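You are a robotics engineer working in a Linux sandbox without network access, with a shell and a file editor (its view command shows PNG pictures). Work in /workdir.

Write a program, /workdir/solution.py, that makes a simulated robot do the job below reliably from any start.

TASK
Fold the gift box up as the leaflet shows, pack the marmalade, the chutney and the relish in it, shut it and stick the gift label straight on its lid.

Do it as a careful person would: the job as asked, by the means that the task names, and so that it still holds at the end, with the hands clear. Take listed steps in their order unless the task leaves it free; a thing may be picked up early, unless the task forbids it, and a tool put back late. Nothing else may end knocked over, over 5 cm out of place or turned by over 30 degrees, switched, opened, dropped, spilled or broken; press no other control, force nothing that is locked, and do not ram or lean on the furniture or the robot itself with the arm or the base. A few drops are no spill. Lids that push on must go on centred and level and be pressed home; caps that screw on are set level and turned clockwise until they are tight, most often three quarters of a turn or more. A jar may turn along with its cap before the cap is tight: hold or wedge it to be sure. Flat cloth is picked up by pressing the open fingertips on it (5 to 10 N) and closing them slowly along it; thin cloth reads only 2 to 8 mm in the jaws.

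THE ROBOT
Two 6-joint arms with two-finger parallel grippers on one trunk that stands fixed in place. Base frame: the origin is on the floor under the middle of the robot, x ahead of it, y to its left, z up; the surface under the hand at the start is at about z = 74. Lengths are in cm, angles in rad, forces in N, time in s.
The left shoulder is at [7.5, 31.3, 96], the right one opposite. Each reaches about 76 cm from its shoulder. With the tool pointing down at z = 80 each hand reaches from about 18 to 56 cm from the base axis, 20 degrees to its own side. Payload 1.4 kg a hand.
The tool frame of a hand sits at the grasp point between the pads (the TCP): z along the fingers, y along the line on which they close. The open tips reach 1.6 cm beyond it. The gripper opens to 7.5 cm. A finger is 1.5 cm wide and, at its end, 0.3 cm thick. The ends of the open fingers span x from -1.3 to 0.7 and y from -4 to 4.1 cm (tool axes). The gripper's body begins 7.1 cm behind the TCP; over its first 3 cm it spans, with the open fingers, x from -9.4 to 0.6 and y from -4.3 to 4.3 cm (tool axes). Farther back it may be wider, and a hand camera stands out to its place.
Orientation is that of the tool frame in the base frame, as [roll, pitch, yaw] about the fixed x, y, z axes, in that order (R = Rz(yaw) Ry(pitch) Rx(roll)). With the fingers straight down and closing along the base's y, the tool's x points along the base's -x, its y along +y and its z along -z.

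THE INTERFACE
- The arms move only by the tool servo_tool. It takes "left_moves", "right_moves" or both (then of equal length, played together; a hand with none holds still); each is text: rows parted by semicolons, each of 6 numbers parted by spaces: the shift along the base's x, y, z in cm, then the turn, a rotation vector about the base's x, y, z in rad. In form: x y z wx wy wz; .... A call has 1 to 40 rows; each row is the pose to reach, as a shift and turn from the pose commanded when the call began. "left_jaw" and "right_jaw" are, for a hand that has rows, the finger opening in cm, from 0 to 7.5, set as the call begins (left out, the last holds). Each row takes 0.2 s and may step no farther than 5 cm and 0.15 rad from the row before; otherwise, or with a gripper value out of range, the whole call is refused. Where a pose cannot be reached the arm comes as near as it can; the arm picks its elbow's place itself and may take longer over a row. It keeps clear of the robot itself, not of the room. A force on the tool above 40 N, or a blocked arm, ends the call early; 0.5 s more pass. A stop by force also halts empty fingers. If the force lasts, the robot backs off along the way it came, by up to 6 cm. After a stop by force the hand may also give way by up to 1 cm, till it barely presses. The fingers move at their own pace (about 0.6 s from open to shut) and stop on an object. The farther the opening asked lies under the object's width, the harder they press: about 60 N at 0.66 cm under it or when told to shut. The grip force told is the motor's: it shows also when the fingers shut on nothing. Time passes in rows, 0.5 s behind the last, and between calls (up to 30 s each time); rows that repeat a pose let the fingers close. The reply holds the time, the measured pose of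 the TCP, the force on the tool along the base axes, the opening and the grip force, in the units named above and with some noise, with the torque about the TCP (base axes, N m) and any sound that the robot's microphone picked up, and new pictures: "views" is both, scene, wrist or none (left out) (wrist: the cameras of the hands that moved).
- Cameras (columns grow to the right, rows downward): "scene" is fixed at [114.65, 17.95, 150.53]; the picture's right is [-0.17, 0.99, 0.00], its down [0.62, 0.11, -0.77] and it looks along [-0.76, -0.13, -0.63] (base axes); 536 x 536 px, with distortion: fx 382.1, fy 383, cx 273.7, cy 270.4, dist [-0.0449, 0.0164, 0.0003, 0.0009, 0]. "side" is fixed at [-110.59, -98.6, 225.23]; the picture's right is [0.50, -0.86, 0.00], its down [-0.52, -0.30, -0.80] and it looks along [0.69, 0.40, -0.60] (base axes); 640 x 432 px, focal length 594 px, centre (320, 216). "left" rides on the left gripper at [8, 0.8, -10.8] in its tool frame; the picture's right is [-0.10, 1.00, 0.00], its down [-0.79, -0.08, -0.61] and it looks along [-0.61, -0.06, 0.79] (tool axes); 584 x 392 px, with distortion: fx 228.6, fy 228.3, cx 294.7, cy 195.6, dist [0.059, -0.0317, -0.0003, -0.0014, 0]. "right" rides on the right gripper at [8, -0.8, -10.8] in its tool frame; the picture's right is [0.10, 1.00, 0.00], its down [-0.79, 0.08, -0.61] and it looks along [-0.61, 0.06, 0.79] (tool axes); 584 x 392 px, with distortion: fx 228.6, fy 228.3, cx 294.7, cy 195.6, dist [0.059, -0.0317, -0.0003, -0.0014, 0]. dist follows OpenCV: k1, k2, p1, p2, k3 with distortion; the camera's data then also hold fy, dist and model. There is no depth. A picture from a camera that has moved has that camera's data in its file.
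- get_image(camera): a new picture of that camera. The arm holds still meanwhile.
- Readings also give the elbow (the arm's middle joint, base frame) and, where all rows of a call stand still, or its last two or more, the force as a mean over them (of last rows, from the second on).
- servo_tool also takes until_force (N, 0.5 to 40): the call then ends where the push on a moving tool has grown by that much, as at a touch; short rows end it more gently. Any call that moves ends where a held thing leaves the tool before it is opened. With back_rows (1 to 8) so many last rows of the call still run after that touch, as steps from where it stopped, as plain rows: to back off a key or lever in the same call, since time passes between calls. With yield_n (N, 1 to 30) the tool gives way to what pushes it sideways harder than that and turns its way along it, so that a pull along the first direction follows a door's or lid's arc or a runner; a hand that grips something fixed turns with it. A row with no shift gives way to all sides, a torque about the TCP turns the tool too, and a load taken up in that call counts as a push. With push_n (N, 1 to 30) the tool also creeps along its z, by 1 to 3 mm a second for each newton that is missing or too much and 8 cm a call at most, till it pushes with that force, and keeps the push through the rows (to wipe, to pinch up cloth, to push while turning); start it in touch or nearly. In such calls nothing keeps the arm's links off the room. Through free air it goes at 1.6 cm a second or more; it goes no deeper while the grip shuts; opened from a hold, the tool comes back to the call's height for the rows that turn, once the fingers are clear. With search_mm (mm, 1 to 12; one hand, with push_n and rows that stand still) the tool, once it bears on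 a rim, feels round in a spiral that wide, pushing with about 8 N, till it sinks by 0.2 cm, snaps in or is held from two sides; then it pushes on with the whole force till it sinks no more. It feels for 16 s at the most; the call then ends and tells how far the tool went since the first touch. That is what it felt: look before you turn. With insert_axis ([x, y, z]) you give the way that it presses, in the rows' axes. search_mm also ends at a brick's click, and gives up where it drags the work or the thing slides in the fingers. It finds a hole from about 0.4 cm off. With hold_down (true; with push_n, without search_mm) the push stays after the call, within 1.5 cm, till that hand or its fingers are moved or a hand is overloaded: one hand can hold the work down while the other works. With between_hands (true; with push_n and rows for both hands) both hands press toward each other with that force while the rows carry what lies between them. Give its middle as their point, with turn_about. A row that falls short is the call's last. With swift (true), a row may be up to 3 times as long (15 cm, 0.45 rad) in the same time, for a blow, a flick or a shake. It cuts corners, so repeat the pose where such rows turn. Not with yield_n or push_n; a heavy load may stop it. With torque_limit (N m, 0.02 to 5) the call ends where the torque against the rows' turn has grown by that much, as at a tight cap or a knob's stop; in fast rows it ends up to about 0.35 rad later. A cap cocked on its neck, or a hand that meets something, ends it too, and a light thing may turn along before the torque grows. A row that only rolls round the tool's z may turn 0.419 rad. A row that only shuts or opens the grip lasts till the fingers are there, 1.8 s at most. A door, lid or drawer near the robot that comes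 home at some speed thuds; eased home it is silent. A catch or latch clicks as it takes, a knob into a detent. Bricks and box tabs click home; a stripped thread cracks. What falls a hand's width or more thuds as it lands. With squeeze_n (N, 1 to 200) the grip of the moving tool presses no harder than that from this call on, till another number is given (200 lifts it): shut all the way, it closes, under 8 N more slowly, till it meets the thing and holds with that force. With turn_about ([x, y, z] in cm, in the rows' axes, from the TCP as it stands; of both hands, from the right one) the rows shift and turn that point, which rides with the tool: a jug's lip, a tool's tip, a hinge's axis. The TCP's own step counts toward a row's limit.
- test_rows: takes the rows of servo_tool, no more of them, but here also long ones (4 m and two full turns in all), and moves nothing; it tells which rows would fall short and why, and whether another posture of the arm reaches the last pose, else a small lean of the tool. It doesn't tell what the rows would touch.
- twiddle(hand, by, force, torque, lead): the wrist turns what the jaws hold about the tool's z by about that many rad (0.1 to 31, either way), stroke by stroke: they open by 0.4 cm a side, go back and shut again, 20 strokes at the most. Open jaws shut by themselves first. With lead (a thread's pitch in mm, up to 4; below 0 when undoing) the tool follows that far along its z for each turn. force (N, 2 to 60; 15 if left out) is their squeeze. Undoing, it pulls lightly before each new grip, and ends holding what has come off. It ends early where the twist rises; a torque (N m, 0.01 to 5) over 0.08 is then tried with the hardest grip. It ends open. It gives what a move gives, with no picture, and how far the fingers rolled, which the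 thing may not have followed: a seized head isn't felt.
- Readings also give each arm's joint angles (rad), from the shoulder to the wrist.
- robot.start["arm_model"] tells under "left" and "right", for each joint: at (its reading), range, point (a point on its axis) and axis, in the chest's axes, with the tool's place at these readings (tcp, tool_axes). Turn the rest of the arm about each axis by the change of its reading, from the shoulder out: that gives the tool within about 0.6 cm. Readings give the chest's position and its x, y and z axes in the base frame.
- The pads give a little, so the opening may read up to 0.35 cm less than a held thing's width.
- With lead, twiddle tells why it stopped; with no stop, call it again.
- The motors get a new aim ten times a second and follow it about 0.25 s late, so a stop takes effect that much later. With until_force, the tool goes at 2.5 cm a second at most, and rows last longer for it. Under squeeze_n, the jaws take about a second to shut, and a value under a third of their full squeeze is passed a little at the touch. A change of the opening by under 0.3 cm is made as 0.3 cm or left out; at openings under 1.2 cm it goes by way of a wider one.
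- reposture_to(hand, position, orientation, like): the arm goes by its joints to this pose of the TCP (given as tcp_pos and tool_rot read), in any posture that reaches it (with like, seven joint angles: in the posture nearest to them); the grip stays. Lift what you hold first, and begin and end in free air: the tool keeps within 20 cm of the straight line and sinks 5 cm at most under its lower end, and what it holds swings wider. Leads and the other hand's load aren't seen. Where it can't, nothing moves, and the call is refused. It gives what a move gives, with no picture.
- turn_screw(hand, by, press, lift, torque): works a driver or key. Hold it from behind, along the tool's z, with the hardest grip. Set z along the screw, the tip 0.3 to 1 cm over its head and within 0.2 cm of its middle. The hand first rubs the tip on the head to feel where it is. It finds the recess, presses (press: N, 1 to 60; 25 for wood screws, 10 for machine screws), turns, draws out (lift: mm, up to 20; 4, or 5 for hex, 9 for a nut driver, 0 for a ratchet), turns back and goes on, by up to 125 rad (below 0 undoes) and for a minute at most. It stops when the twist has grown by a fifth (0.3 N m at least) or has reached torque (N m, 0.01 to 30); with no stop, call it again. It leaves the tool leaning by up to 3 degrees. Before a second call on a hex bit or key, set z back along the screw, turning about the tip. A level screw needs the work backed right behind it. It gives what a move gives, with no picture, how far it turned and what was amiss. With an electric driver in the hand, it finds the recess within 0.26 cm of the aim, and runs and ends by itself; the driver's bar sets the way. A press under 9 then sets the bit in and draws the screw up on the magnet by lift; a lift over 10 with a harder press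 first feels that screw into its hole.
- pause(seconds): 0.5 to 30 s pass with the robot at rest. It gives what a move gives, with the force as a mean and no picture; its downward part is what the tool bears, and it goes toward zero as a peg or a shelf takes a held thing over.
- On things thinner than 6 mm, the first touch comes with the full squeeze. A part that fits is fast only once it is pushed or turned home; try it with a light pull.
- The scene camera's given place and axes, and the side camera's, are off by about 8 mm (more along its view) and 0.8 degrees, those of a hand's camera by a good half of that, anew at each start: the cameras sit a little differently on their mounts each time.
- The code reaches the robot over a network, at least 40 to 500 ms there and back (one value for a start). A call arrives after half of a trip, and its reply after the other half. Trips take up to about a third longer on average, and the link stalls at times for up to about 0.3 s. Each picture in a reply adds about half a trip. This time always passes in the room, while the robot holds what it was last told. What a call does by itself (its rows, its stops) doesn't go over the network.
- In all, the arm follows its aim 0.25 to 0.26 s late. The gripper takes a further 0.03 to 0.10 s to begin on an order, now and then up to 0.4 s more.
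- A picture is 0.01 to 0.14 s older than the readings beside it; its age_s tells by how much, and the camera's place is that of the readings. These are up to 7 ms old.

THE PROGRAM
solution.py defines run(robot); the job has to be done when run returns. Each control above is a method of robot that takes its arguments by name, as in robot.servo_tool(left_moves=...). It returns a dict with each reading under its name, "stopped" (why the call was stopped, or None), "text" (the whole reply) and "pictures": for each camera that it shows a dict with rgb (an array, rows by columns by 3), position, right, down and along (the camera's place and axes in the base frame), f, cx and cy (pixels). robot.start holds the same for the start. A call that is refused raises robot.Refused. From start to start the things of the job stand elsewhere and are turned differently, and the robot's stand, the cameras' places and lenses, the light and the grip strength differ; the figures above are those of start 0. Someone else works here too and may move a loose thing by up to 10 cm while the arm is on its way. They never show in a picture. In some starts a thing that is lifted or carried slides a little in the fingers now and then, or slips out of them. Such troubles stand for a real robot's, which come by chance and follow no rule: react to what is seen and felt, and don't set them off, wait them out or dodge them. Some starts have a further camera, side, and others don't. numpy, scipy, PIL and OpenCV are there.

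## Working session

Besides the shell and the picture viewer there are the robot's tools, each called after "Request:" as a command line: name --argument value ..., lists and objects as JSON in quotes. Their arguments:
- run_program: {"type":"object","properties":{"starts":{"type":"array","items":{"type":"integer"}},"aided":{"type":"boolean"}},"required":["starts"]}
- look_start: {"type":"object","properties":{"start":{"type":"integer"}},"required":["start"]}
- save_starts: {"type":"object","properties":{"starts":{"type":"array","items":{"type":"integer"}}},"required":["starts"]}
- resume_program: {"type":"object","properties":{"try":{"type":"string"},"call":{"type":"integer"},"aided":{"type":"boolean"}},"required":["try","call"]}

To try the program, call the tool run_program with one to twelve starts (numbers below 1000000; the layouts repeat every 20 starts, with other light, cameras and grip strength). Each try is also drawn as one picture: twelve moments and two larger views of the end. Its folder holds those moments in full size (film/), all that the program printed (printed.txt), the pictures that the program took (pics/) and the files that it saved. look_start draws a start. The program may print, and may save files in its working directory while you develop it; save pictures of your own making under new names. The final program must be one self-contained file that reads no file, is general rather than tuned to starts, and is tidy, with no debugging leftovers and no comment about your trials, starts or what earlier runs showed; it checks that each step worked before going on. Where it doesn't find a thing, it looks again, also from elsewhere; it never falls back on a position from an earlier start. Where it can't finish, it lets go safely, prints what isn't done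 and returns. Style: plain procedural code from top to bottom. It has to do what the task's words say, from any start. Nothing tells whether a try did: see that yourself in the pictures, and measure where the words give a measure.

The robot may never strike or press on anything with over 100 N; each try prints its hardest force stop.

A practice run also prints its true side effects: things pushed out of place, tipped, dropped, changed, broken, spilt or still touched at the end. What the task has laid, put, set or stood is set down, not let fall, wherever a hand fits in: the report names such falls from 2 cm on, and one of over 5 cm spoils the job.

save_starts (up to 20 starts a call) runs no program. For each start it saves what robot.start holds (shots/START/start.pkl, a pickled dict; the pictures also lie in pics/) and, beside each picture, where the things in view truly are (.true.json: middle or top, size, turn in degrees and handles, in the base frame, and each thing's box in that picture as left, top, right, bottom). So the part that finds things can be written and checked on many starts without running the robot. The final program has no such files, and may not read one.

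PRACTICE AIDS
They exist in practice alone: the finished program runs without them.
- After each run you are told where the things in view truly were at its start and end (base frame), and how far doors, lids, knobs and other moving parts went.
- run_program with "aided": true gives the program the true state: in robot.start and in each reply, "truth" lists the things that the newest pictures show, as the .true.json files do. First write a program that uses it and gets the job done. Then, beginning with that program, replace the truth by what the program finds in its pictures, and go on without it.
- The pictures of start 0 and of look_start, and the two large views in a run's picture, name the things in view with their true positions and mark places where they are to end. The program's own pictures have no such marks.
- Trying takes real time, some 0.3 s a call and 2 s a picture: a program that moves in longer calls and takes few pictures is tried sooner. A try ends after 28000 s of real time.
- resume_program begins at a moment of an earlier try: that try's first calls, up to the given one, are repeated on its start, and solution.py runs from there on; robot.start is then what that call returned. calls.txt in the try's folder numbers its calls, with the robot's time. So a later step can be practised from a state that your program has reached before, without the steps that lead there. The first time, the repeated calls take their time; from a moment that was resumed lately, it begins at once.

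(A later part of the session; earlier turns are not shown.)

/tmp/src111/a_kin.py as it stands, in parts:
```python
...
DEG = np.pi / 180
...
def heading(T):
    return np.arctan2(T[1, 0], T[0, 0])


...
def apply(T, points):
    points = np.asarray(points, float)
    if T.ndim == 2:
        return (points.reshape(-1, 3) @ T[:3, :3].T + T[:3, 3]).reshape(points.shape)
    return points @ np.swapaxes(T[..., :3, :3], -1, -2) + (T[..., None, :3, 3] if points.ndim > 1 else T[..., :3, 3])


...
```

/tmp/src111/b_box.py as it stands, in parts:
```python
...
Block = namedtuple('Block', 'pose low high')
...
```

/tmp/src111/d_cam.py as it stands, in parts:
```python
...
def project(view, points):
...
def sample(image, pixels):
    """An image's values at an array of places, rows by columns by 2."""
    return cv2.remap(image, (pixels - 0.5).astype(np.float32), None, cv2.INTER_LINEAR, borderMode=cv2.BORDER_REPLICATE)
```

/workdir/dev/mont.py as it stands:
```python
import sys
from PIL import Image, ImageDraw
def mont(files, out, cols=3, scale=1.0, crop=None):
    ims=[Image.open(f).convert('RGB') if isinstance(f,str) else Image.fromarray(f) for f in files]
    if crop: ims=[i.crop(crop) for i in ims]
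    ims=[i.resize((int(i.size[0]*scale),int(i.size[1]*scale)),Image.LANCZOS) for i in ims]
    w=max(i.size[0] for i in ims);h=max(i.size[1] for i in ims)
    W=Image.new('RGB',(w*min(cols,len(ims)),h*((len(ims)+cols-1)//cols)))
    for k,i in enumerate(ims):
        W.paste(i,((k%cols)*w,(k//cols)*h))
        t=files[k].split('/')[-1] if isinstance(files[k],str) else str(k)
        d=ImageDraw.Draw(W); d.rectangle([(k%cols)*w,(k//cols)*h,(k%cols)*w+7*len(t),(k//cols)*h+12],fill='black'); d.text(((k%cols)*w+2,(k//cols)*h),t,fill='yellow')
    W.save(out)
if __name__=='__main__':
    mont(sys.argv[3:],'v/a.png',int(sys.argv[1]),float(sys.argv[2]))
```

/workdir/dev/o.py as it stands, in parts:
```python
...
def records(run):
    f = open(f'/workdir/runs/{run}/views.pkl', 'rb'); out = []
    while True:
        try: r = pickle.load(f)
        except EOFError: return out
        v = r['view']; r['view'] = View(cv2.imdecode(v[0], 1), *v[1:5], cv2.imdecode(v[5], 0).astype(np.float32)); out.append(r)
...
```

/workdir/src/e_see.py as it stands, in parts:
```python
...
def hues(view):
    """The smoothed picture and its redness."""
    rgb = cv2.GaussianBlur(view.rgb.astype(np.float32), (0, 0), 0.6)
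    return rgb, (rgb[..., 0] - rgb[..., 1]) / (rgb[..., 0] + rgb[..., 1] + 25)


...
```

```bash
cd /workdir && cat src/h_pack.py src/i_shut.py src/j_label.py src/z_dbg.py; cat mk go dr dev/f1.py dev/f2.py
```

```text
# ---------------------------------------------------------------- packing

IN_JAR = np.array([-0.2, 0, 0.5])


def jar_plan(hand, name, lean, spot=None):
    """Steps that reach down over a jar where it stands, or else on a spot of the box's floor, and their cost."""
    block = S['blocks'].pop(name)
    top = apply(S['box'], [*spot, CARD + JAR_HEIGHT]) if spot else block.pose[:3, 3]
    wide, rise = (5.2 + 0.5 * (spot is None), 7) if in_box(top) else (7.5, 4)
    plans = [[Step(placed(R, top + height * EZ, IN_JAR), wide) for height in (rise, 0.5, -1.3)] for R in turn(EZ, np.arange(0, 360, 10) * DEG) @ turn(EY, -lean * DEG) @ DOWN]
    rolls = ik(hand, np.array([where(hand)] + [steps[0].pose for steps in plans]))[0][:, 5]
    try:
        return best_plans(hand, plans, 0.004 * lean + 0.02 * abs(rolls[1:] - rolls[0]), 'move a jar')[0]
    finally:
        S['blocks'][name] = block


def jar_lean(hand, name, spot):
    """The hand has to lean alike at both ends of the way, or the jar is set down askew."""
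    costs = {}
    for lean in (0, 12, 24, 32, 38, 45):
        with suppress(Trouble):
            costs[lean] = jar_plan(hand, name, lean)[1] + jar_plan(hand, name, lean, spot)[1]
    return min(costs, key=costs.get, default=0)


def seek_jar(hand, name):
    """Looks anew for a jar and for the things about it."""
    top, views = S['blocks'][name].pose[:3, 3], []
    for away, spread in [([-2, 0, 24], 16), ([-8, 8 * SIDE[hand], 36], 30)]:
        views.append(look_at(hand, top, away))
        tray, fit = find_tray(views)
        if fit > 0.35:
            note_tray(tray)
        found = {jar: find_jar(views, jar, top[:2], spread) for jar in JARS if not packed(jar) or jar == name}
        for jar, (seen, fit) in found.items():
            if fit > 0.4:
                note_jar(jar, seen[:2, 3])
        if found[name][1] > 0.4:
            return
    raise Trouble('the %s is not to be found' % name)


def reach_for_jar(hand, name, lean):
    """Takes the open hand over a jar, wherever that now stands, and gives the steps down to it."""
    for _ in range(3):
        block, steps = S['blocks'][name], jar_plan(hand, name, lean)[0]
        travel({hand: steps})
        if not S['robot']:
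            return steps
        seen, fit = find_jar([look(hand)], name, block.pose[:2, 3], 3)
        off = (seen - block.pose)[:3, 3] * [1, 1, 0]; log('jar', off, fit, seen[:2, 3] - TRUTH[name]['centre'][:2] if name in TRUTH else '')
        if fit > 0.35 and np.linalg.norm(off) < 1.2:
            return [step._replace(pose=shift(off) @ step.pose) for step in steps]
        seek_jar(hand, name)
    raise Trouble('the %s does not stay in its place' % name)


def holds_jar(hand):
    return abs(opening(hand) - 2 * JAR_RADIUS + 0.2) < 0.4


def set_jar_down(hand, steps):
    move({hand: [step._replace(jaw=0) for step in steps[1:]] + [Step(steps[-1].pose, 0, -2.5 * EZ)]}, pace=0.7); probe(hand, 'put')
    S[hand]['laden'] = False
    check(holds_jar(hand), 'the jar has slipped from the hand')
    move({hand: [Step(steps[-1].pose)]}, rest=0)
    set_jaw(hand, steps[-1].jaw, 1)
    move({hand: steps[1::-1]}, rest=0)


def pack_jar(hand, name, spot):
    """Takes a jar and stands it on a spot of the box's floor; if it can't get there, it is put back."""
    lean = jar_lean(hand, name, spot)
    take = reach_for_jar(hand, name, lean)
    S['blocks'][name] = jar_block(ZERO)
    try:
        move({hand: take[1:]})
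        set_jaw(hand, 0, 1, squeeze_n=200); probe(hand, 'jar')
        check(holds_jar(hand), 'the %s is not in the hand' % name)
        S[hand]['laden'] = True
        move({hand: [Step(shift(6 * EZ) @ take[-1].pose)]}, rest=0)
        for _ in range(3):
            put = jar_plan(hand, name, lean, spot)[0]
            carry(hand, put, ZERO)
            if box_unmoved([hand]):
                break
            survey([other(hand)])
        set_jar_down(hand, put)
    finally:
        if S[hand]['laden'] and holds_jar(hand):
            carry(hand, take, ZERO)
            set_jar_down(hand, take)
        note_jar(name, apply(where(hand), IN_JAR)[:2])


# ---------------------------------------------------------------- shutting the lid

ON_LID = ('lid', 'tuck', 'left wing', 'right wing')
BEHIND = [(6.7, y) for y in (0, 2, 4, 6)]


def side_grip(hand, stance, depth, jaw, folds):
    """The step in which the fingers reach over the crease of the lid's wing."""
    place, lean, flip = stance
    frame = crease(hand + ' wing', folds)
    return Step(placed(across(frame, -90, lean, flip), apply(frame, [-depth, place, 0]), TIP), jaw, ZERO, TIP, folds, ON_LID)


def side_stances(hand):
    return [(-SIDE[hand] * place, SIDE[hand] * lean, flip) for place in (6.2, 7.2) for lean in range(-56, 57, 8) for flip in (1, -1)]


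def take_lid(hand):
    """Reaches past a flat wing, sets the lid upright and grips it; gives the step to let go."""
    def plan(stance, depth):
        return [side_grip(hand, stance, reach, 5.5, {'lid': angle}) for reach, angle in [(-7, S['folds']['lid']), (depth, S['folds']['lid']), (depth, 0), (-7, 0)]]
    choices = [(stance, depth) for stance in side_stances(hand) for depth in (1.3, 1.8, 2.4) if abs(stance[1]) < 25 * depth]
    steps = best_plans(hand, [plan(*choice) for choice in choices], [0.008 * abs(stance[1]) - 0.2 * depth for stance, depth in choices], 'take the lid')[0][0]
    approach({hand: steps})
    move({hand: steps[1:3]})
    set_jaw(hand, 0, 1, squeeze_n=40); probe(hand, 'lid')
    S['folds']['lid'] = 0
    check(opening(hand) > 0.08, 'the lid is not in the hand')
    return steps[3]


def against_grip(hand, steps, **options):
    """Takes a hand through steps while the other one, if it grips the lid, takes up its push."""
    grip = S[other(hand)]['goal']
    move({hand: steps, other(hand): [grip._replace(force=-step.force * busy(other(hand)), point=apply(inv(grip.pose) @ step.pose, step.point)) for step in steps]}, **options)


def clamp_wing(hand):
    """One finger takes a wing round its crease till it and the lid lie between the fingers, which press them together; gives the step to let go."""
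    name, jaw, radius = hand + ' wing', 6.5, 4
    frame, rest = crease(name), S['folds'][name]

    def plan(place, lean, flip):
        nail = NAIL + flip * (jaw / 2 + 0.15) * EY

        def step(angle, gap=0, out=0):
            force = frame[:3, :3] @ folded(angle) @ EZ * resistance(name, angle) / radius
            return Step(placed(across(frame, -90, lean, flip), apply(frame, folded(angle) @ [radius + out, place, -0.4 - gap]), nail), jaw, force, nail, {name: angle}, () if gap else ON_LID)
        return ([step(rest, 2.5, 3 * (rest < 60)), step(rest, 2)] + [step(angle) for angle in np.linspace(rest, 128, 8)]
                + [side_grip(hand, (place, lean, flip), depth, wide, {name: 175}) for depth, wide in [(2.5, jaw), (-3, 4.5)]])
    choices = side_stances(hand)
    steps = best_plans(hand, [plan(*stance) for stance in choices], [0.004 * abs(stance[1]) for stance in choices], 'fold its wing')[0][0]
    approach({hand: steps})
    against_grip(hand, steps[1:-1], pace=0.5)
    set_jaw(hand, 0, 1, squeeze_n=25); probe(hand, 'clamp')
    check(opening(hand) > 0.4, 'the wing is not folded onto the lid')
    S['folds'][name] = 175
    return steps[-1]


def leave_lid(hand, step):
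    set_jaw(hand, step.jaw, 1, squeeze_n=200)
    move({hand: [step]}, rest=0)
    S['folds'][hand + ' wing'] = min(S['folds'][hand + ' wing'], 102)


def crease_flaps(hand):
    """Creases the wings so sharply that they go into the box by themselves, and the flap so that it will still press on the front wall. One hand always holds the lid."""
    helper, flat = other(hand), S['folds'][hand + ' wing'] < 15
    away = (take_lid if flat else clamp_wing)(hand)
    if flat or S['folds'][helper + ' wing'] < 90:
        helper_away = clamp_wing(helper)
        if flat:
            leave_lid(hand, away)
            away = clamp_wing(hand)
        leave_lid(helper, helper_away)
    if S['folds']['tuck'] < 48:
        push_held(helper, 'tuck', 120, [(27.3, place * SIDE[helper]) for place in (-1, 2, 5)], against_grip)
    leave_lid(hand, away)


def shut_lid(hand):
    """One fingertip bends the flap in while the other bears on the lid; so they lead the flap in behind the front wall, and the second one presses the lid home. The other hand stands behind the box."""
    lid, tuck, radius = S['folds']['lid'], S['folds']['tuck'], 3.6

    def plan(place, lean, flip, reach, early):
        span = -reach * EX - folded(115) @ [radius, 0, -CARD / 2] - CARD / 2 * EZ
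        jaw, slant = np.linalg.norm(span), 140 + np.arctan2(span[2], span[0]) / DEG

        def on_flap(angle, bend, tilt, extra=0, gap=0):
            frame, point = crease('tuck', {'lid': angle}), pad_end(lean, flip, -jaw / 2)
            push = (resistance('tuck', bend) / radius + extra) * folded(bend) @ EZ
            push[2] = resistance('lid', angle) / 11
            tip = apply(frame, folded(bend) @ [radius, place, -CARD / 2 - gap])
            return Step(placed(across(frame, tilt - 90 - angle, lean, flip), tip, point), jaw, frame[:3, :3] @ push, point, {'lid': angle, 'tuck': bend}, () if gap else ON_LID)

        def on_lid(angle, wide, tilt, down, gap=0):
            frame, point = crease('tuck', {'lid': angle}), pad_end(lean, flip, wide / 2)
            tip = apply(frame, [-reach, place, -CARD / 2 - gap])
            return Step(placed(across(frame, tilt - 90 - angle, lean, flip), tip, point), wide, -down * EZ, point, {'lid': angle, 'tuck': 100}, ON_LID + ('front',))
        ready = max(lid, 48)
        return ([on_flap(lid, tuck, slant - early, gap=2.5)] + [on_flap(*part) for part in np.linspace([lid, tuck, slant - early], [max(lid, 42), max(tuck, 85), slant], 5)]
                + [on_flap(angle, bend, slant + (angle - 50) / 2, extra) for angle, bend, extra in [(ready, 115, 0), (ready, 115, 2.5), (max(lid, 57), 115, 2.5), (65, 114, 2), (71, 107, 0)]]
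                + [on_lid(73, jaw + 1.3, slant + 5, 2), on_lid(76, 7.2, 12, 3), on_lid(91, 7.2, 8, 4), on_lid(91, 7.2, 8, 8), on_lid(91, 7.2, 8, 0, 3)])
    choices = [(*stance, reach, early) for stance in stances((-2, 0, 2), 39) for reach in (3, 4.4) for early in (0, 20)]
    steps = best_plans(hand, [plan(*choice) for choice in choices], [0.01 * abs(choice[1] + 26 * SIDE[hand]) for choice in choices], 'shut the lid')[0][0]
    approach({hand: steps})
    move({hand: steps[1:6]}, pace=0.7, rest=0); show(hand)
    S['folds'].update(steps[5].folds)
    hold_for(hand, [(steps[5:], 0)], BEHIND, 0, 4.3)
    move({hand: steps[6:8]}, pace=0.5); show(hand)
    move({hand: steps[8:11]}, pace=0.5, rest=0); show(hand)
    play(hand, steps[11:-1], pace=0.5); show(hand)
    move({hand: steps[-1:]}, rest=0)
    S['folds'].update(lid=91, tuck=90)


def press_lid(hand):
    start, forth, _ = push_plan(hand, 'lid', 91, lambda _: ((21.5, 0), {}))
    approach({hand: [start] + forth})
    move({hand: forth + [forth[-1]._replace(force=-8 * EZ)]}, pace=0.5); show(hand)
    S['folds'].update(lid=91, tuck=90)


# ---------------------------------------------------------------- the label

LABEL_SEAT = np.array([0.15, -2.2, 6.62])
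PEEL_EDGE = pose(turn(EZ, np.pi), [-1.5, 0, 0])


def label_grip(label, stance, jaw, out=0, up=0, back=0):
    """The step in which the fingers reach over the near end of a label."""
    tilt, lean, flip = stance
    frame = label @ PEEL_EDGE
    tip = apply(frame, [out, 0, up] + (1.1 + back) * folded(tilt) @ EZ)
    return Step(placed(across(frame, tilt, lean, flip), tip, pad_end(lean, flip, 0)), jaw, touch=('lid',))


def seek_label(hand):
    for away in ([-2, 0, 18], [-4, 0, 32], [-2, 0, 18]):
        label = S['blocks']['feeder'].pose
        views = [look_at(hand, label[:3, 3], away)]
        label, fit = find_label(views, label); log('label', fit)
        if fit > 0.4:
            return note_label(label)
        label, fit = find_feeder(views)
        if fit > 0.5:
            note_label(label)
    raise Trouble('the label is not to be found')


def take_label(hand):
    if S['robot']:
        seek_label(hand)

    def plan(stance):
        grip = partial(label_grip, S['blocks']['feeder'].pose, stance)
        return [grip(3.5, back=4), grip(3.5), grip(0, -0.5, 3), grip(0, -1.5, 8)]
    choices = [(tilt, lean, flip) for tilt in (-45, -53, -60, -68) for lean in (-20, -10, 0, 10, 20) for flip in (1, -1)]
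    plans = [plan(stance) for stance in choices]
    steps = best_plans(hand, plans, [0.01 * tilt + 0.012 * abs(lean) for tilt, lean, _ in choices], 'take the label')[0][0]
    S['nip'] = next(stance for stance, plan in zip(choices, plans) if plan is steps)[1:]
    travel({hand: steps})
    move({hand: steps[1:2]}, pace=0.6); probe(hand, 'at')
    set_jaw(hand, 0, 1, squeeze_n=200); probe(hand, 'shut')
    S[hand]['laden'] = True
    move({hand: steps[2:]}, pace=0.5)


def label_in_hand(hand):
    """How the label lies against where it is meant to in the fingers, as the other hand's camera sees it."""
    meant = where(hand) @ inv(label_grip(np.eye(4), (-90, *S['nip']), 0).pose)
    for aside in (6, 14) if S['robot'] else ():
        S['tag'] = ('hover', meant); view = look_at(other(hand), meant[:3, 3], [0, -aside * SIDE[hand], 20]); S['tag'] = None
        off, fit = find_label([view._replace(pose=inv(meant) @ view.pose)], np.eye(4)); log('hover', off[:2, 3], heading(off) / DEG, fit)
        if fit > 0.35:
            return off
    check(False, 'the label is not in the hand')
    return np.eye(4)


def laying_plan(hand, off):
    """Steps that set the label's far end on the lid, lay it down and let go of it."""
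    def plan(tilt):
        grip, slopes = partial(label_grip, S['box'] @ shift(LABEL_SEAT) @ inv(off), (tilt, *S['nip'])), np.array([1, 1, 0.5, 0]) * (90 + tilt) * DEG
        return [grip(0, 5.75 * (np.cos(a) - 1), 5.75 * np.sin(a) + up) for a, up in zip(slopes, (3, 0, 0, 0))] + [grip(1, up=0.3), grip(1, up=0.3, out=4)]
    tilts = range(-80, -44, 7)
    return best_plans(hand, [plan(tilt) for tilt in tilts], [0.01 * tilt for tilt in tilts], 'lay the label')[0][0]


def stick_label(hand):
    helper = other(hand)
    above = Step(shift(2 * EZ) @ laying_plan(hand, np.eye(4))[0].pose)
    carry(hand, [above], 6 * EZ); label_now('above')
    off = label_in_hand(hand)
    if not box_unmoved([helper]):
        survey([helper])
    steps = laying_plan(hand, off)
    holds, spare = presses(helper, [LABEL_SEAT[:2] + [0.8, 0]], [], 8, LABEL_SEAT[2])
    room = np.min([arms_slack(bodies(helper, holds), bodies(hand, step)) for step in steps[3:]], 0)
    T = holds.pose[np.argmin(tightness(spare) + 3 * tightness(room / 3) + 0.7 * holds.pose[:, 2, 2])]
    move({hand: steps[:4]}, pace=0.4); label_now('laid')
    travel({helper: [Step(shift(2 * EZ) @ T)]})
    move({helper: [Step(T), Step(T, force=holds.force)]}, pace=0.5)
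    S[hand]['laden'] = False
    move({hand: steps[4:]}, pace=0.4)
    park(hand)
    dabs = [Step(shift(1.8 * EZ) @ T)]
    for x, y in [(2.8, -1.7), (2.8, 1.7), (0, 1.7), (0, -1.7), (-2.8, -1.7), (-2.8, 1.7)]:
        at = shift(S['box'][:3, :3] @ [x - 0.8, y, 0]) @ T
        dabs += [Step(shift(1.8 * EZ) @ at), Step(at)] + [Step(at, force=holds.force)] * 2 + [Step(at), Step(shift(1.8 * EZ) @ at)]
    move({helper: dabs}); label_now('done')
    S['stuck'] = True


def labelled():
    label, fit = find_label([view for view in S['views'] if view.name in SIDE], S['box'] @ shift(LABEL_SEAT))
    log('labelled', fit, inbox(label[:3, 3]), heading(inv(S['box']) @ label) / DEG)
    return fit > 0.4


import pickle, os, time
np.set_printoptions(precision=2, suppress=True, linewidth=200)
TRUTH = {}; CALLS = [0]; REAL = {}; OFF = []; NOTES = []
LONG = {'front wall': 'front', 'back wall': 'back', 'tuck flap': 'tuck', 'lid': 'lid'}
for _s in SIDE: LONG.update({_s + ' front ear': _s + ' front ear', _s + ' back ear': _s + ' back ear', _s + ' outer wall': _s + ' outer', _s + ' wall top': _s + ' top', _s + ' inner wall': _s + ' inner', _s + ' lid wing': _s + ' wing'})
def short(n): return n if ' ' not in n else ''.join(w[0] for w in n.split())
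def log(*a):
    if S['robot'] and not OFF: print(CALLS[0], *a, file=open('log.txt', 'a'))
    elif S.get('verbose'): print(*a)
def note(t):
    NOTES.append(t); log('##' if t[0] == ' ' or not S['robot'] else '## %.0fs' % S['reply']['time_s'], t)
class Spy:
    def __init__(self, robot): self.r = robot; self.start = robot.start; self.Refused = robot.Refused
    def __getattr__(self, k):
        def f(**kw):
            t0 = time.time(); r = getattr(self.r, k)(**kw); CALLS[0] += 1; REAL.setdefault(kw.get('camera', k), []).append(time.time() - t0)
            for t in r.get('truth', []) if r.get('pictures') else []: TRUTH[t['name']] = dict(t, call=CALLS[0])
            for l in r['text'].split('\n'):
                if any(w in l for w in ('out of reach', 'sound', 'heard', 'click', 'thud')) and 'can: row 1 (' not in l: log('!!', l[:170])
            if r.get('stopped') and 'held thing' not in r['stopped']: log('!! stopped', r['stopped'][8:75], *[np.array(r[h + '_joint angles']) for h in SIDE if h in r['stopped']])
            return r
        return f
def save_state(name):
    pickle.dump(({k: v for k, v in S.items() if k not in ('robot', 'reply', 'left', 'right', 'blocks', 'tries', 'views')}, {h: dict(S[h], goal=tuple(S[h]['goal'])) for h in SIDE}, {k: tuple(b) for k, b in S['blocks'].items()}, CALLS[0]), open(name + '.pkl', 'wb'))
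def load_state(robot, path):
    a, arms, blocks, CALLS[0] = pickle.load(open('/workdir/runs/' + path + '.pkl', 'rb'))
    if '/c' in path: CALLS[0] = int(path.split('/c')[1])
    S.update(a, tries=[], patience=4, views=[], robot=None, verbose=0); S['blocks'] = {k: Block(*b) for k, b in blocks.items()}
    for h in SIDE: S[h] = dict({'clicked': S['folds'][h + ' outer'] > 75}, **arms[h]); set_goal(h, Step(*arms[h]['goal']))
    if robot: S.update(robot=Spy(robot), reply=robot.start)
def true_folds(since, T=TRUTH): return {LONG[n[9:]]: t['now'] for n, t in T.items() if 'now' in t and t['call'] > since}
def true_box(T=TRUTH):
    b = T['gift box']; yaw = (b['yaw'] + 90) * DEG
    d = [(np.arctan2(t['axis'][1], t['axis'][0]) - yaw + np.pi / 4) % (np.pi / 2) - np.pi / 4 for n, t in T.items() if 'wall' in n and t['call'] == b['call']]
    return on_table(*b['centre'][:2], yaw + np.mean(d + [0]))
def state_text(box, folds, was_box, was):
    d = inv(was_box) @ box
    return '%.0f %.0f %.0f (%.1f %.1f %.0f) ' % (*box[:2, 3], heading(box) / DEG, *d[:2, 3], heading(d) / DEG) + ' '.join('%s=%.0f(%.0f)' % (short(n), a, was[n]) for n, a in sorted(folds.items()) if abs(a - was[n]) > 3.5)
def tracked(state, fit):
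    folds = dict(zip(NAMES[1:], state[3:])); T = on_table(*state[:3] * [1, 1, DEG]); text = ''
    if 'gift box' in TRUTH:
        got = true_folds(CALLS[0] - 3); d = inv(true_box()) @ T
        for sd in SIDE:
            if sd + ' top' in got and sd + ' inner' in got and abs(got[sd + ' top'] - folds[sd + ' top']) < 25: got[sd + ' inner'] += got.pop(sd + ' top') - folds[sd + ' top']
        text = ' '.join('%s=%.0f' % (short(n), a) for n, a in got.items() if abs(a - folds[n]) > 5) + (' tilt %s' % TRUTH['gift box']['tilt'] if TRUTH['gift box']['tilt'] > 1 else '')
        if np.abs(d[:2, 3]).max() > .3 or abs(heading(d)) > DEG: text += ' off %.1f %.1f %.1f' % (*d[:2, 3], heading(d) / DEG)
    note('  > q%.2f ' % fit + state_text(T, folds, S['box'], S['folds']) + (' TRUE ' + text if text else ''))
    if S['reply']['time_s'] > LIMIT or max(sum(n.startswith(w) for n in NOTES) for w in ('shut_lid', 'press_lid', 'move_label', 'crease')) > 3: raise KeyboardInterrupt
_survey = survey
def survey(hands=tuple(SIDE)):
    _survey(hands)
    if S['robot'] and len(hands) == 2: save_state('c%d' % (CALLS[0] - 2 - len(S['cameras'])))
LIMIT = 2000


def inbox(p): return apply(inv(S['box']), p)
def descr(step):
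    T = inv(S['box']) @ step.pose
    return '(%.1f %.1f %.1f z%+.0f%+.0f%+.0f x%+.0f%+.0f%+.0f)' % (*apply(T, TIP), *T[:3, 2] * 9, *T[:3, 0] * 9)
def say(tag, hand, spare, *steps): log(' ', tag, hand[0], '%.2f' % spare, *[descr(s) for s in steps])
def why(hand, step, alone=True):
    q, m = ik(hand, step.pose); a = body(hand, q, step.jaw); q2 = q + give(hand, q, step.force, step.point); b = body(hand, q2, step.jaw)
    o = {'limit%s' % q.round(1): (20 * (min(m, (q2 - Q_LOW).min(), (Q_HIGH - q2).min()) - .05) - S['caution'], 0), 'arms': (min(arms_gap(a, S[other(hand)]['body'][0]) - 1.5, arms_gap(b, S[other(hand)]['body'][1]) - 2.5), 0)}
    def put(k, g): o[k] = (g.min(), g.argmin())
    put('table', a[:, 2] - TABLE + .6 * ON_FINGER - RADII - MARGINS)
    for k, bl in S['blocks'].items(): put(k, block_distance(bl, a) - RADII - MARGINS - S['caution'])
    for k, f in panel_frames(step.folds).items(): put(k, panel_distance(k, f, a) + 9 * (k in step.touch) * ON_FINGER - RADII - MARGINS)
    put('trunk', np.min([block_distance(bl, p) for bl in TRUNK for p in (a, b)], 0) - RADII - .8 - S['caution'])
    if alone: del o['arms']
    k = min(o, key=lambda k: o[k][0]); return '%s#%d %.2f' % (k, o[k][1], o[k][0])
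def chosen(hand, plans, spares, costs, purpose):
    if not (S['robot'] and not OFF or S.get('verbose')): return
    steps, spare = plans[costs.argmin()], spares[:, costs.argmin()]
    say(purpose, hand, spare.min(), steps[1], steps[len(steps) // 2], steps[-3])
    if spare.min() < -0.4 and S.get('verbose'):
        full = np.array([[slack(hand, s, True) for s in p] for p in plans])
        for k in np.argsort(-full.min(1))[:2]: print('    step', full[k].argmin(), descr(plans[k][full[k].argmin()]), why(hand, plans[k][full[k].argmin()]))
    elif spare.min() < 0.1: log('  tight: step', spare.argmin(), 'of', len(steps), why(hand, steps[spare.argmin()]))
def probe(hand, tag=''):
    if not S['robot']: return
    r = S['reply']; g = S[hand]['goal']
    log('   ', tag, 'at', inbox(apply(where(hand), g.point)), 'lag', S['box'][:3, :3].T @ lag(hand), 'rot', (S['box'][:3, :3].T @ logrot(g.pose[:3, :3] @ where(hand)[:3, :3].T) / DEG).round(0), 'F', (S['box'][:3, :3].T @ r[hand + '_wrist_force']).round(0), 'gap', opening(hand), r[hand + '_finger_force'])
def show(hand):
    if not S['robot']: return
    probe(hand); S['tag'] = 'show'; look('scene'); S['tag'] = None
    if TRUTH: log('     ', state_text(true_box(), true_folds(CALLS[0] - 1), S['box'], S['folds']), 'tilt', TRUTH['gift box']['tilt'])
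def label_now(tag):
    if not S['robot']: return
    S['tag'] = 'show'; look('scene'); S['tag'] = None
    if TRUTH: t = TRUTH['gift label']; log(tag, CALLS[0] - t['call'], apply(inv(true_box()), t['centre']), t['yaw'] - TRUTH['gift box']['yaw'], t['tilt'], t['foot_top_z'])
_look = look
def look(name):
    v = _look(name); enc = lambda a: cv2.imencode('.png', a.astype(np.uint8), [cv2.IMWRITE_PNG_COMPRESSION, 1])[1]
    import sys
    pickle.dump(dict(view=(enc(v.rgb), v.pose, v.lens, v.dist, v.name, enc(v.clear)), call=CALLS[0], tag=S.get('tag') or sys._getframe(1).f_code.co_name, box=S['box'], folds=dict(S['folds']), q={h: true_angles(h) for h in SIDE}, gaps={h: opening(h) for h in SIDE},
                     blocks={k: tuple(b) for k, b in S['blocks'].items()}, note=NOTES[-1:], truth={n: t for n, t in TRUTH.items() if t['call'] == CALLS[0]}), open('views.pkl', 'ab'))
    return v
def wrapped(job):
    t0 = time.time()
    try: job()
    except (Trouble, KeyboardInterrupt) as e: print('GAVE UP', e, [n for n in NOTES if n[0] != ' '][-2:])
    except Exception as e:
        import traceback; traceback.print_exc(file=open('log.txt', 'a')); print('CRASH', repr(e)[:100], traceback.extract_tb(e.__traceback__)[-1][1:3])
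    print('real %.0f cpu %.0f jobs %d' % (time.time() - t0, time.process_time(), len([n for n in NOTES if n[0] != ' '])))
    log({k: (len(v), round(sum(v))) for k, v in REAL.items()})
def scratch(robot, job):
    begin(Spy(robot))
    for t in robot.start.get('truth', []): TRUTH[t['name']] = dict(t, call=0)
    wrapped(job)
def resume(robot, job):
    load_state(robot, FROM); wrapped(job)
#!/bin/bash
# ./mk dev/fX.py : from-scratch build
cd /workdir; (cat src/[a-y]_*.py src/z_dbg.py dev/h.py $1; echo "def run(robot): scratch(robot, job)") > solution.py; python3 -c "import solution"
#!/bin/bash
# ./go dev/fX.py 040_start9/c68 [off]
cd /workdir; (cat src/[a-y]_*.py src/z_dbg.py dev/h.py $1; echo "FROM = '$2'"; echo "def run(robot): resume(robot, job)") > solution.py; python3 -c "import solution"
if [ -n "$3" ]; then python3 -c "
import solution as s
s.offline('$2'); s.save_state=lambda n:0
try: s.job()
except s.Trouble as e: print('TROUBLE',e)"; fi
#!/bin/bash
cd /workdir; export OMP_NUM_THREADS=1; timeout 570 python3 dev/dry.py $1 > /tmp/a 2>&1 & timeout 570 python3 dev/dry.py $2 > /tmp/b 2>&1; wait; cat /tmp/a /tmp/b | sed -E 's/ \[[-0-9 ]+\] /m/g; s/[pj]\.[lr];//g; s/_[a-z]*\././g; s/there is no room on the table to go on//; s/e\.([lr]);/\1;/g' | cut -c1-300
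def job():
    find_things(calibrate()); log('box', state_text(S['box'], {}, true_box(), {}) if TRUTH else '')
    main()
def job():
    survey(); main()
```

```bash
cd /workdir; cat dev/o.py dev/sub.py dev/h.py; cat lg; cat dev/sv.py
```

```text
"""offline helpers for the new code base: exec(open('dev/o.py').read())"""
import sys, json, glob, pickle
sys.path.insert(0, '/workdir/dev')
from mont import mont
from PIL import Image
import solution as s
from solution import *
def start(i): return pickle.load(open(f'/workdir/shots/{i}/start.pkl', 'rb'))
def read_pose(r, h): return pose(Rotation.from_euler('xyz', r[h + '_tool_rot']).as_matrix(), r[h + '_tcp_pos'])
def file_view(f):
    p = json.load(open(f[:-3] + 'json')); p['rgb'] = np.array(Image.open(f).convert('RGB')); name = f[:-4].split('_')[-1]
    if name in SIDE:
        st = start(0); C = camera_pose(p); C[:3, :3] = rotvec(logrot(C[:3, :3]))
        S['reply'][name + '_joint angles'] = np.insert(ik(name, C @ inv(inv(read_pose(st, name)) @ camera_pose(st['pictures'][name])))[0], 2, 0)
    else: S.setdefault('cameras', {}).setdefault(name, camera_pose(p))
    return view_of(name, p)
def wire(im, v, pts, k=1, col=(0, 255, 0)):
    pts = np.r_[pts, pts[:1]]
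    for a, b in zip(pts, pts[1:]):
        uv = project(v, np.linspace(a, b, 12)); uv = uv[uv[:, 0] > -900] * k - .5
        if len(uv) > 1: cv2.polylines(im, [np.round(uv * 16).astype(np.int32)], False, col, 1, cv2.LINE_AA, 4)
def overlay(v, k=1, changes=None):
    im = cv2.resize(v.rgb, None, fx=k, fy=k, interpolation=cv2.INTER_CUBIC)
    for n, T in panel_frames(changes).items(): wire(im, v, apply(T, np.c_[PANELS[n].corners, [CARD] * len(PANELS[n].corners)]), k)
    return im
def records(run):
    f = open(f'/workdir/runs/{run}/views.pkl', 'rb'); out = []
    while True:
        try: r = pickle.load(f)
        except EOFError: return out
        v = r['view']; r['view'] = View(cv2.imdecode(v[0], 1), *v[1:5], cv2.imdecode(v[5], 0).astype(np.float32)); out.append(r)
class Still:
    Refused = KeyError
    def __init__(self, st): self.start = st
    def reposture_to(self, **kw): return self.start
def start_views(i):
    st = start(i); begin(Still(st)); return [view_of(*it) for it in st['pictures'].items()]
def calibrated(i):
    """run 098's views with the poses of the present calibration"""
    start_views(i); R = records(f'098_start{i}'); S['box'] = R[0]['box']; ss = {h: [] for h in SIDE}; last = {h: motor_angles(h) for h in SIDE}; out = []
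    for r in R:
        h = r['view'].name
        if h in SIDE:
            q = r['q'][h]; S[h]['swung'] = np.sign(q[0] - last[h][0]); last[h] = q; r['t'] = q + unread(h, q); g = not r['tag'] and sight_blank(r['view'])
            if g: ss[h].append((r['t'], *g))
    solve_arms(ss)
    for r in R:
        v = r['view']; h = v.name
        out.append((r['tag'], tuple(v._replace(pose=fk(h, r['t'] + S[h]['offset']) @ S[h]['mount'] if h in SIDE else S['box'] @ sight_blank(v)[0]))))
    return out
def surveys(run):
    """groups of records taken together"""
    out = []
    for r in records(run):
        if r['tag'] in ('<listcomp>', 'survey'):
            if out and out[-1][-1]['call'] == r['call'] - 1: out[-1].append(r)
            else: out.append([r])
    return out
def around(v, box, im=None, k=1, size=(440, 330), half=27):
    im = v.rgb if im is None else im; c = project(v, apply(box, [5, 0, 3])) * k; d = np.linalg.norm(v.pose[:3, 3] - box[:3, 3]); sc = size[0] / (2 * half * v.lens[0, 0] / d * k)
    if v.name in SIDE: return cv2.resize(im, size, interpolation=cv2.INTER_AREA)
    return cv2.warpAffine(im, np.array([[sc, 0, size[0] / 2 - sc * c[0]], [0, sc, size[1] / 2 - sc * c[1]]]), size, flags=cv2.INTER_CUBIC)
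def sub(p, *pairs):
    s = open(p).read()
    for a, b in zip(pairs[::2], pairs[1::2]):
        assert s.count(a) == 1, (p, a, s.count(a)); s = s.replace(a, b)
    open(p, 'w').write(s)
def redef(p, name, text):
    """replaces (or removes) a top-level function"""
    import re
    s = open(p).read(); m = re.search(r'^def %s\(.*?(?=^\S|\Z)' % name, s, re.S | re.M); assert m, name
    open(p, 'w').write(s[:m.start()] + (text.strip('\n') + '\n\n\n' if text else '') + s[m.end():])
#!/bin/bash
grep -v 'unseen\|tight:' /workdir/runs/$1_start$2/log.txt | sed -E 's/ +/ /g; s/\[ /[/g; s/(\([-0-9. ]+z[-+0-9]+ x[-+0-9]+\)) \(.*/\1/' | cut -c1-${3:-170}
# python3 dev/sv.py run from to [names] : montage of recorded views with the believed box drawn
import sys; sys.path.insert(0, '/workdir')
exec(open('dev/o.py').read())
ims = []
for a in sys.argv[1:]:
    run, lo, hi, *names = a.split(':')
    for r in records(run.replace('_', '_start')):
        v = r['view']
        if int(lo) <= r['call'] <= int(hi) and (not names or v.name[:2] in names[0]):
            S.update(box=r['box'], folds=r['folds']); k = 1 if v.name in SIDE else 3
            im = around(v, r['box'], overlay(v, k) if 'o' in names[1:] else cv2.resize(v.rgb, None, fx=k, fy=k, interpolation=cv2.INTER_CUBIC), k)
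            cv2.putText(im, '%s %d %s' % (run, r['call'], v.name), (4, 14), 0, 0.5, (255, 255, 0), 1); ims.append(im)
mont(ims, 'v/a.png', min(len(ims), 3), 1)
```

```bash
cd /workdir && cat > /tmp/l1.py <<'E'
exec(open('dev/o.py').read())
ims=[]
for k in (20,21,22,23,24,25,27,30,31,33,34,39):
    R=records('111_start%d'%k)
    L=[r for r in R if r['tag']=='look_at' and r['call']>100 and r['note'] and 'label' in r['note'][0]]
    print(k,[r['call'] for r in L])
    for r in L[:1]: ims.append(r['view'].rgb)
mont(ims,'v/a.png',2,1)
E
python3 /tmp/l1.py; ./lg 111 21 150 | tail -22; grep -l "move_label" runs/111_*/log.txt
```

```text
20 []
21 [690, 692, 694, 703, 705, 707, 730, 732, 734, 743, 745, 747]
22 []
23 []
24 []
25 []
27 []
30 []
31 []
33 []
34 []
39 []
714 labelled -0.071671955 [-1.94 -4.11 6.62] 17.25
714 no room: the right hand has no room to lay the label
714 ## 1217s move [40 0 16] c0.8 n0
718 glance 0.42 [-0.06 -0.03] [0.05 -0.02]
720 slide at [-0.98 7.98 6.14] lag [-0.16 -0.46 0.55] rot [-1. 1. 0.] F [4. -1. 6.] gap 0.0 44.4
720 slide at [2.36 -5.39 6.48] lag [0.15 0.63 0.24] rot [1. -1. 1.] F [-4. -5. 11.] gap 0.0 41.8
728 ## > q0.52 41 0 14 (0.6 -0.0 -2) lid=82(91) tuck=92(87) TRUE lid=92 lw=103
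728 labelled -0.06584848 [-2.28 -3.64 6.62] 14.25
728 ## 1233s move_label r 
730 label -0.012362049
732 label -0.0021031327
734 label 0.00071994
734 ## 1245s TROUBLE the label is not to be found
741 ## > q0.55 41 0 14 (0.0 -0.0 -0) TRUE lid=92 lw=103
741 labelled -0.06584848 [-2.28 -3.64 6.62] 14.25
741 ## 1250s move_label r 
743 label -0.008743245
745 label -0.0107667865
747 label -0.0060088127
747 ## 1260s TROUBLE the label is not to be found
754 ## > q0.55 41 0 14 (0.0 0.0 -0) TRUE lid=92 lw=103 rw=103
754 {'reposture_to': (78, 120), 'servo_tool': (373, 3290), 'left': (71, 85), 'right': (76, 89), 'scene': (96, 130), 'side': (60, 65)}
runs/111_start21/log.txt
```

```bash
cd /workdir && cat > /tmp/l2.py <<'E'
exec(open('dev/o.py').read())
R=records('111_start21'); ims=[]
for r in R:
    if r['call'] in (690,692):
        v=r['view']; ims.append(v.rgb)
        rgb,red=hues(v); rr,g,b=np.moveaxis(rgb,-1,0); pale=(b+10)/(g+10); m=(red>0.03)&(red<0.15)&(g>130)
        print(np.median(pale[m]), m.mean(), r['truth'].get('gift label'))
        lab=Block(*r['blocks']['feeder']).pose; print(lab[:3,3], heading(lab)/DEG)
        for p in [(-3.9,0,0),(-3.9,2.5,0),(0,2.7,0),(3.9,0,0),(0,0,0),(0,4.5,0),(7,0,0),(-8,0,-7.5),(0,12,-7.5)]:
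            uv=project(v,apply(lab,p)); print(p,uv.round(),sample(rgb,uv[None,None])[0,0].round())
        ims.append(np.uint8(np.dstack([np.clip((pale-0.5)*400,0,255)]*3)))
mont(ims,'v/a.png',2,1)
E
python3 /tmp/l2.py
```

```text
0.848843 0.45733156276209114 {'name': 'gift label', 'centre': [42.4, -45.7, 81.5], 'size': [6.0, 8.5, 0.0], 'yaw': -121.0, 'tilt': 0, 'foot_top_z': [81.4, 81.6], 'call': 690}
[ 42.5 -45.5  81.5] -30.00000000000003
(-3.9, 0, 0) [307.  75.] [249. 231. 227.]
(-3.9, 2.5, 0) [333.  83.] [250. 237. 234.]
(0, 2.7, 0) [319. 123.] [247. 229. 226.]
(3.9, 0, 0) [284. 149.] [252. 244. 243.]
(0, 0, 0) [294. 116.] [ 99. 152. 135.]
(0, 4.5, 0) [335. 126.] [ 92.  99. 121.]
(7, 0, 0) [277. 170.] [105. 115. 141.]
(-8, 0, -7.5) [309.   5.] [184. 140.  97.]
(0, 12, -7.5) [370. 111.] [237. 213. 177.]
0.85366035 0.4769141389432485 {'name': 'gift label', 'centre': [42.4, -45.7, 81.5], 'size': [6.0, 8.5, 0.0], 'yaw': -121.0, 'tilt': 0, 'foot_top_z': [81.4, 81.6], 'call': 692}
[ 42.5 -45.5  81.5] -30.00000000000003
(-3.9, 0, 0) [312. 125.] [238. 219. 214.]
(-3.9, 2.5, 0) [304. 142.] [236. 215. 211.]
(0, 2.7, 0) [278. 131.] [235. 216. 214.]
(3.9, 0, 0) [258.  97.] [236. 218. 215.]
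(0, 0, 0) [286. 111.] [ 92. 136. 118.]
(0, 4.5, 0) [272. 143.] [ 75.  83. 101.]
(7, 0, 0) [236.  86.] [ 74.  82. 102.]
(-8, 0, -7.5) [335. 133.] [174. 132.  91.]
(0, 12, -7.5) [264. 175.] [230. 207. 170.]
```

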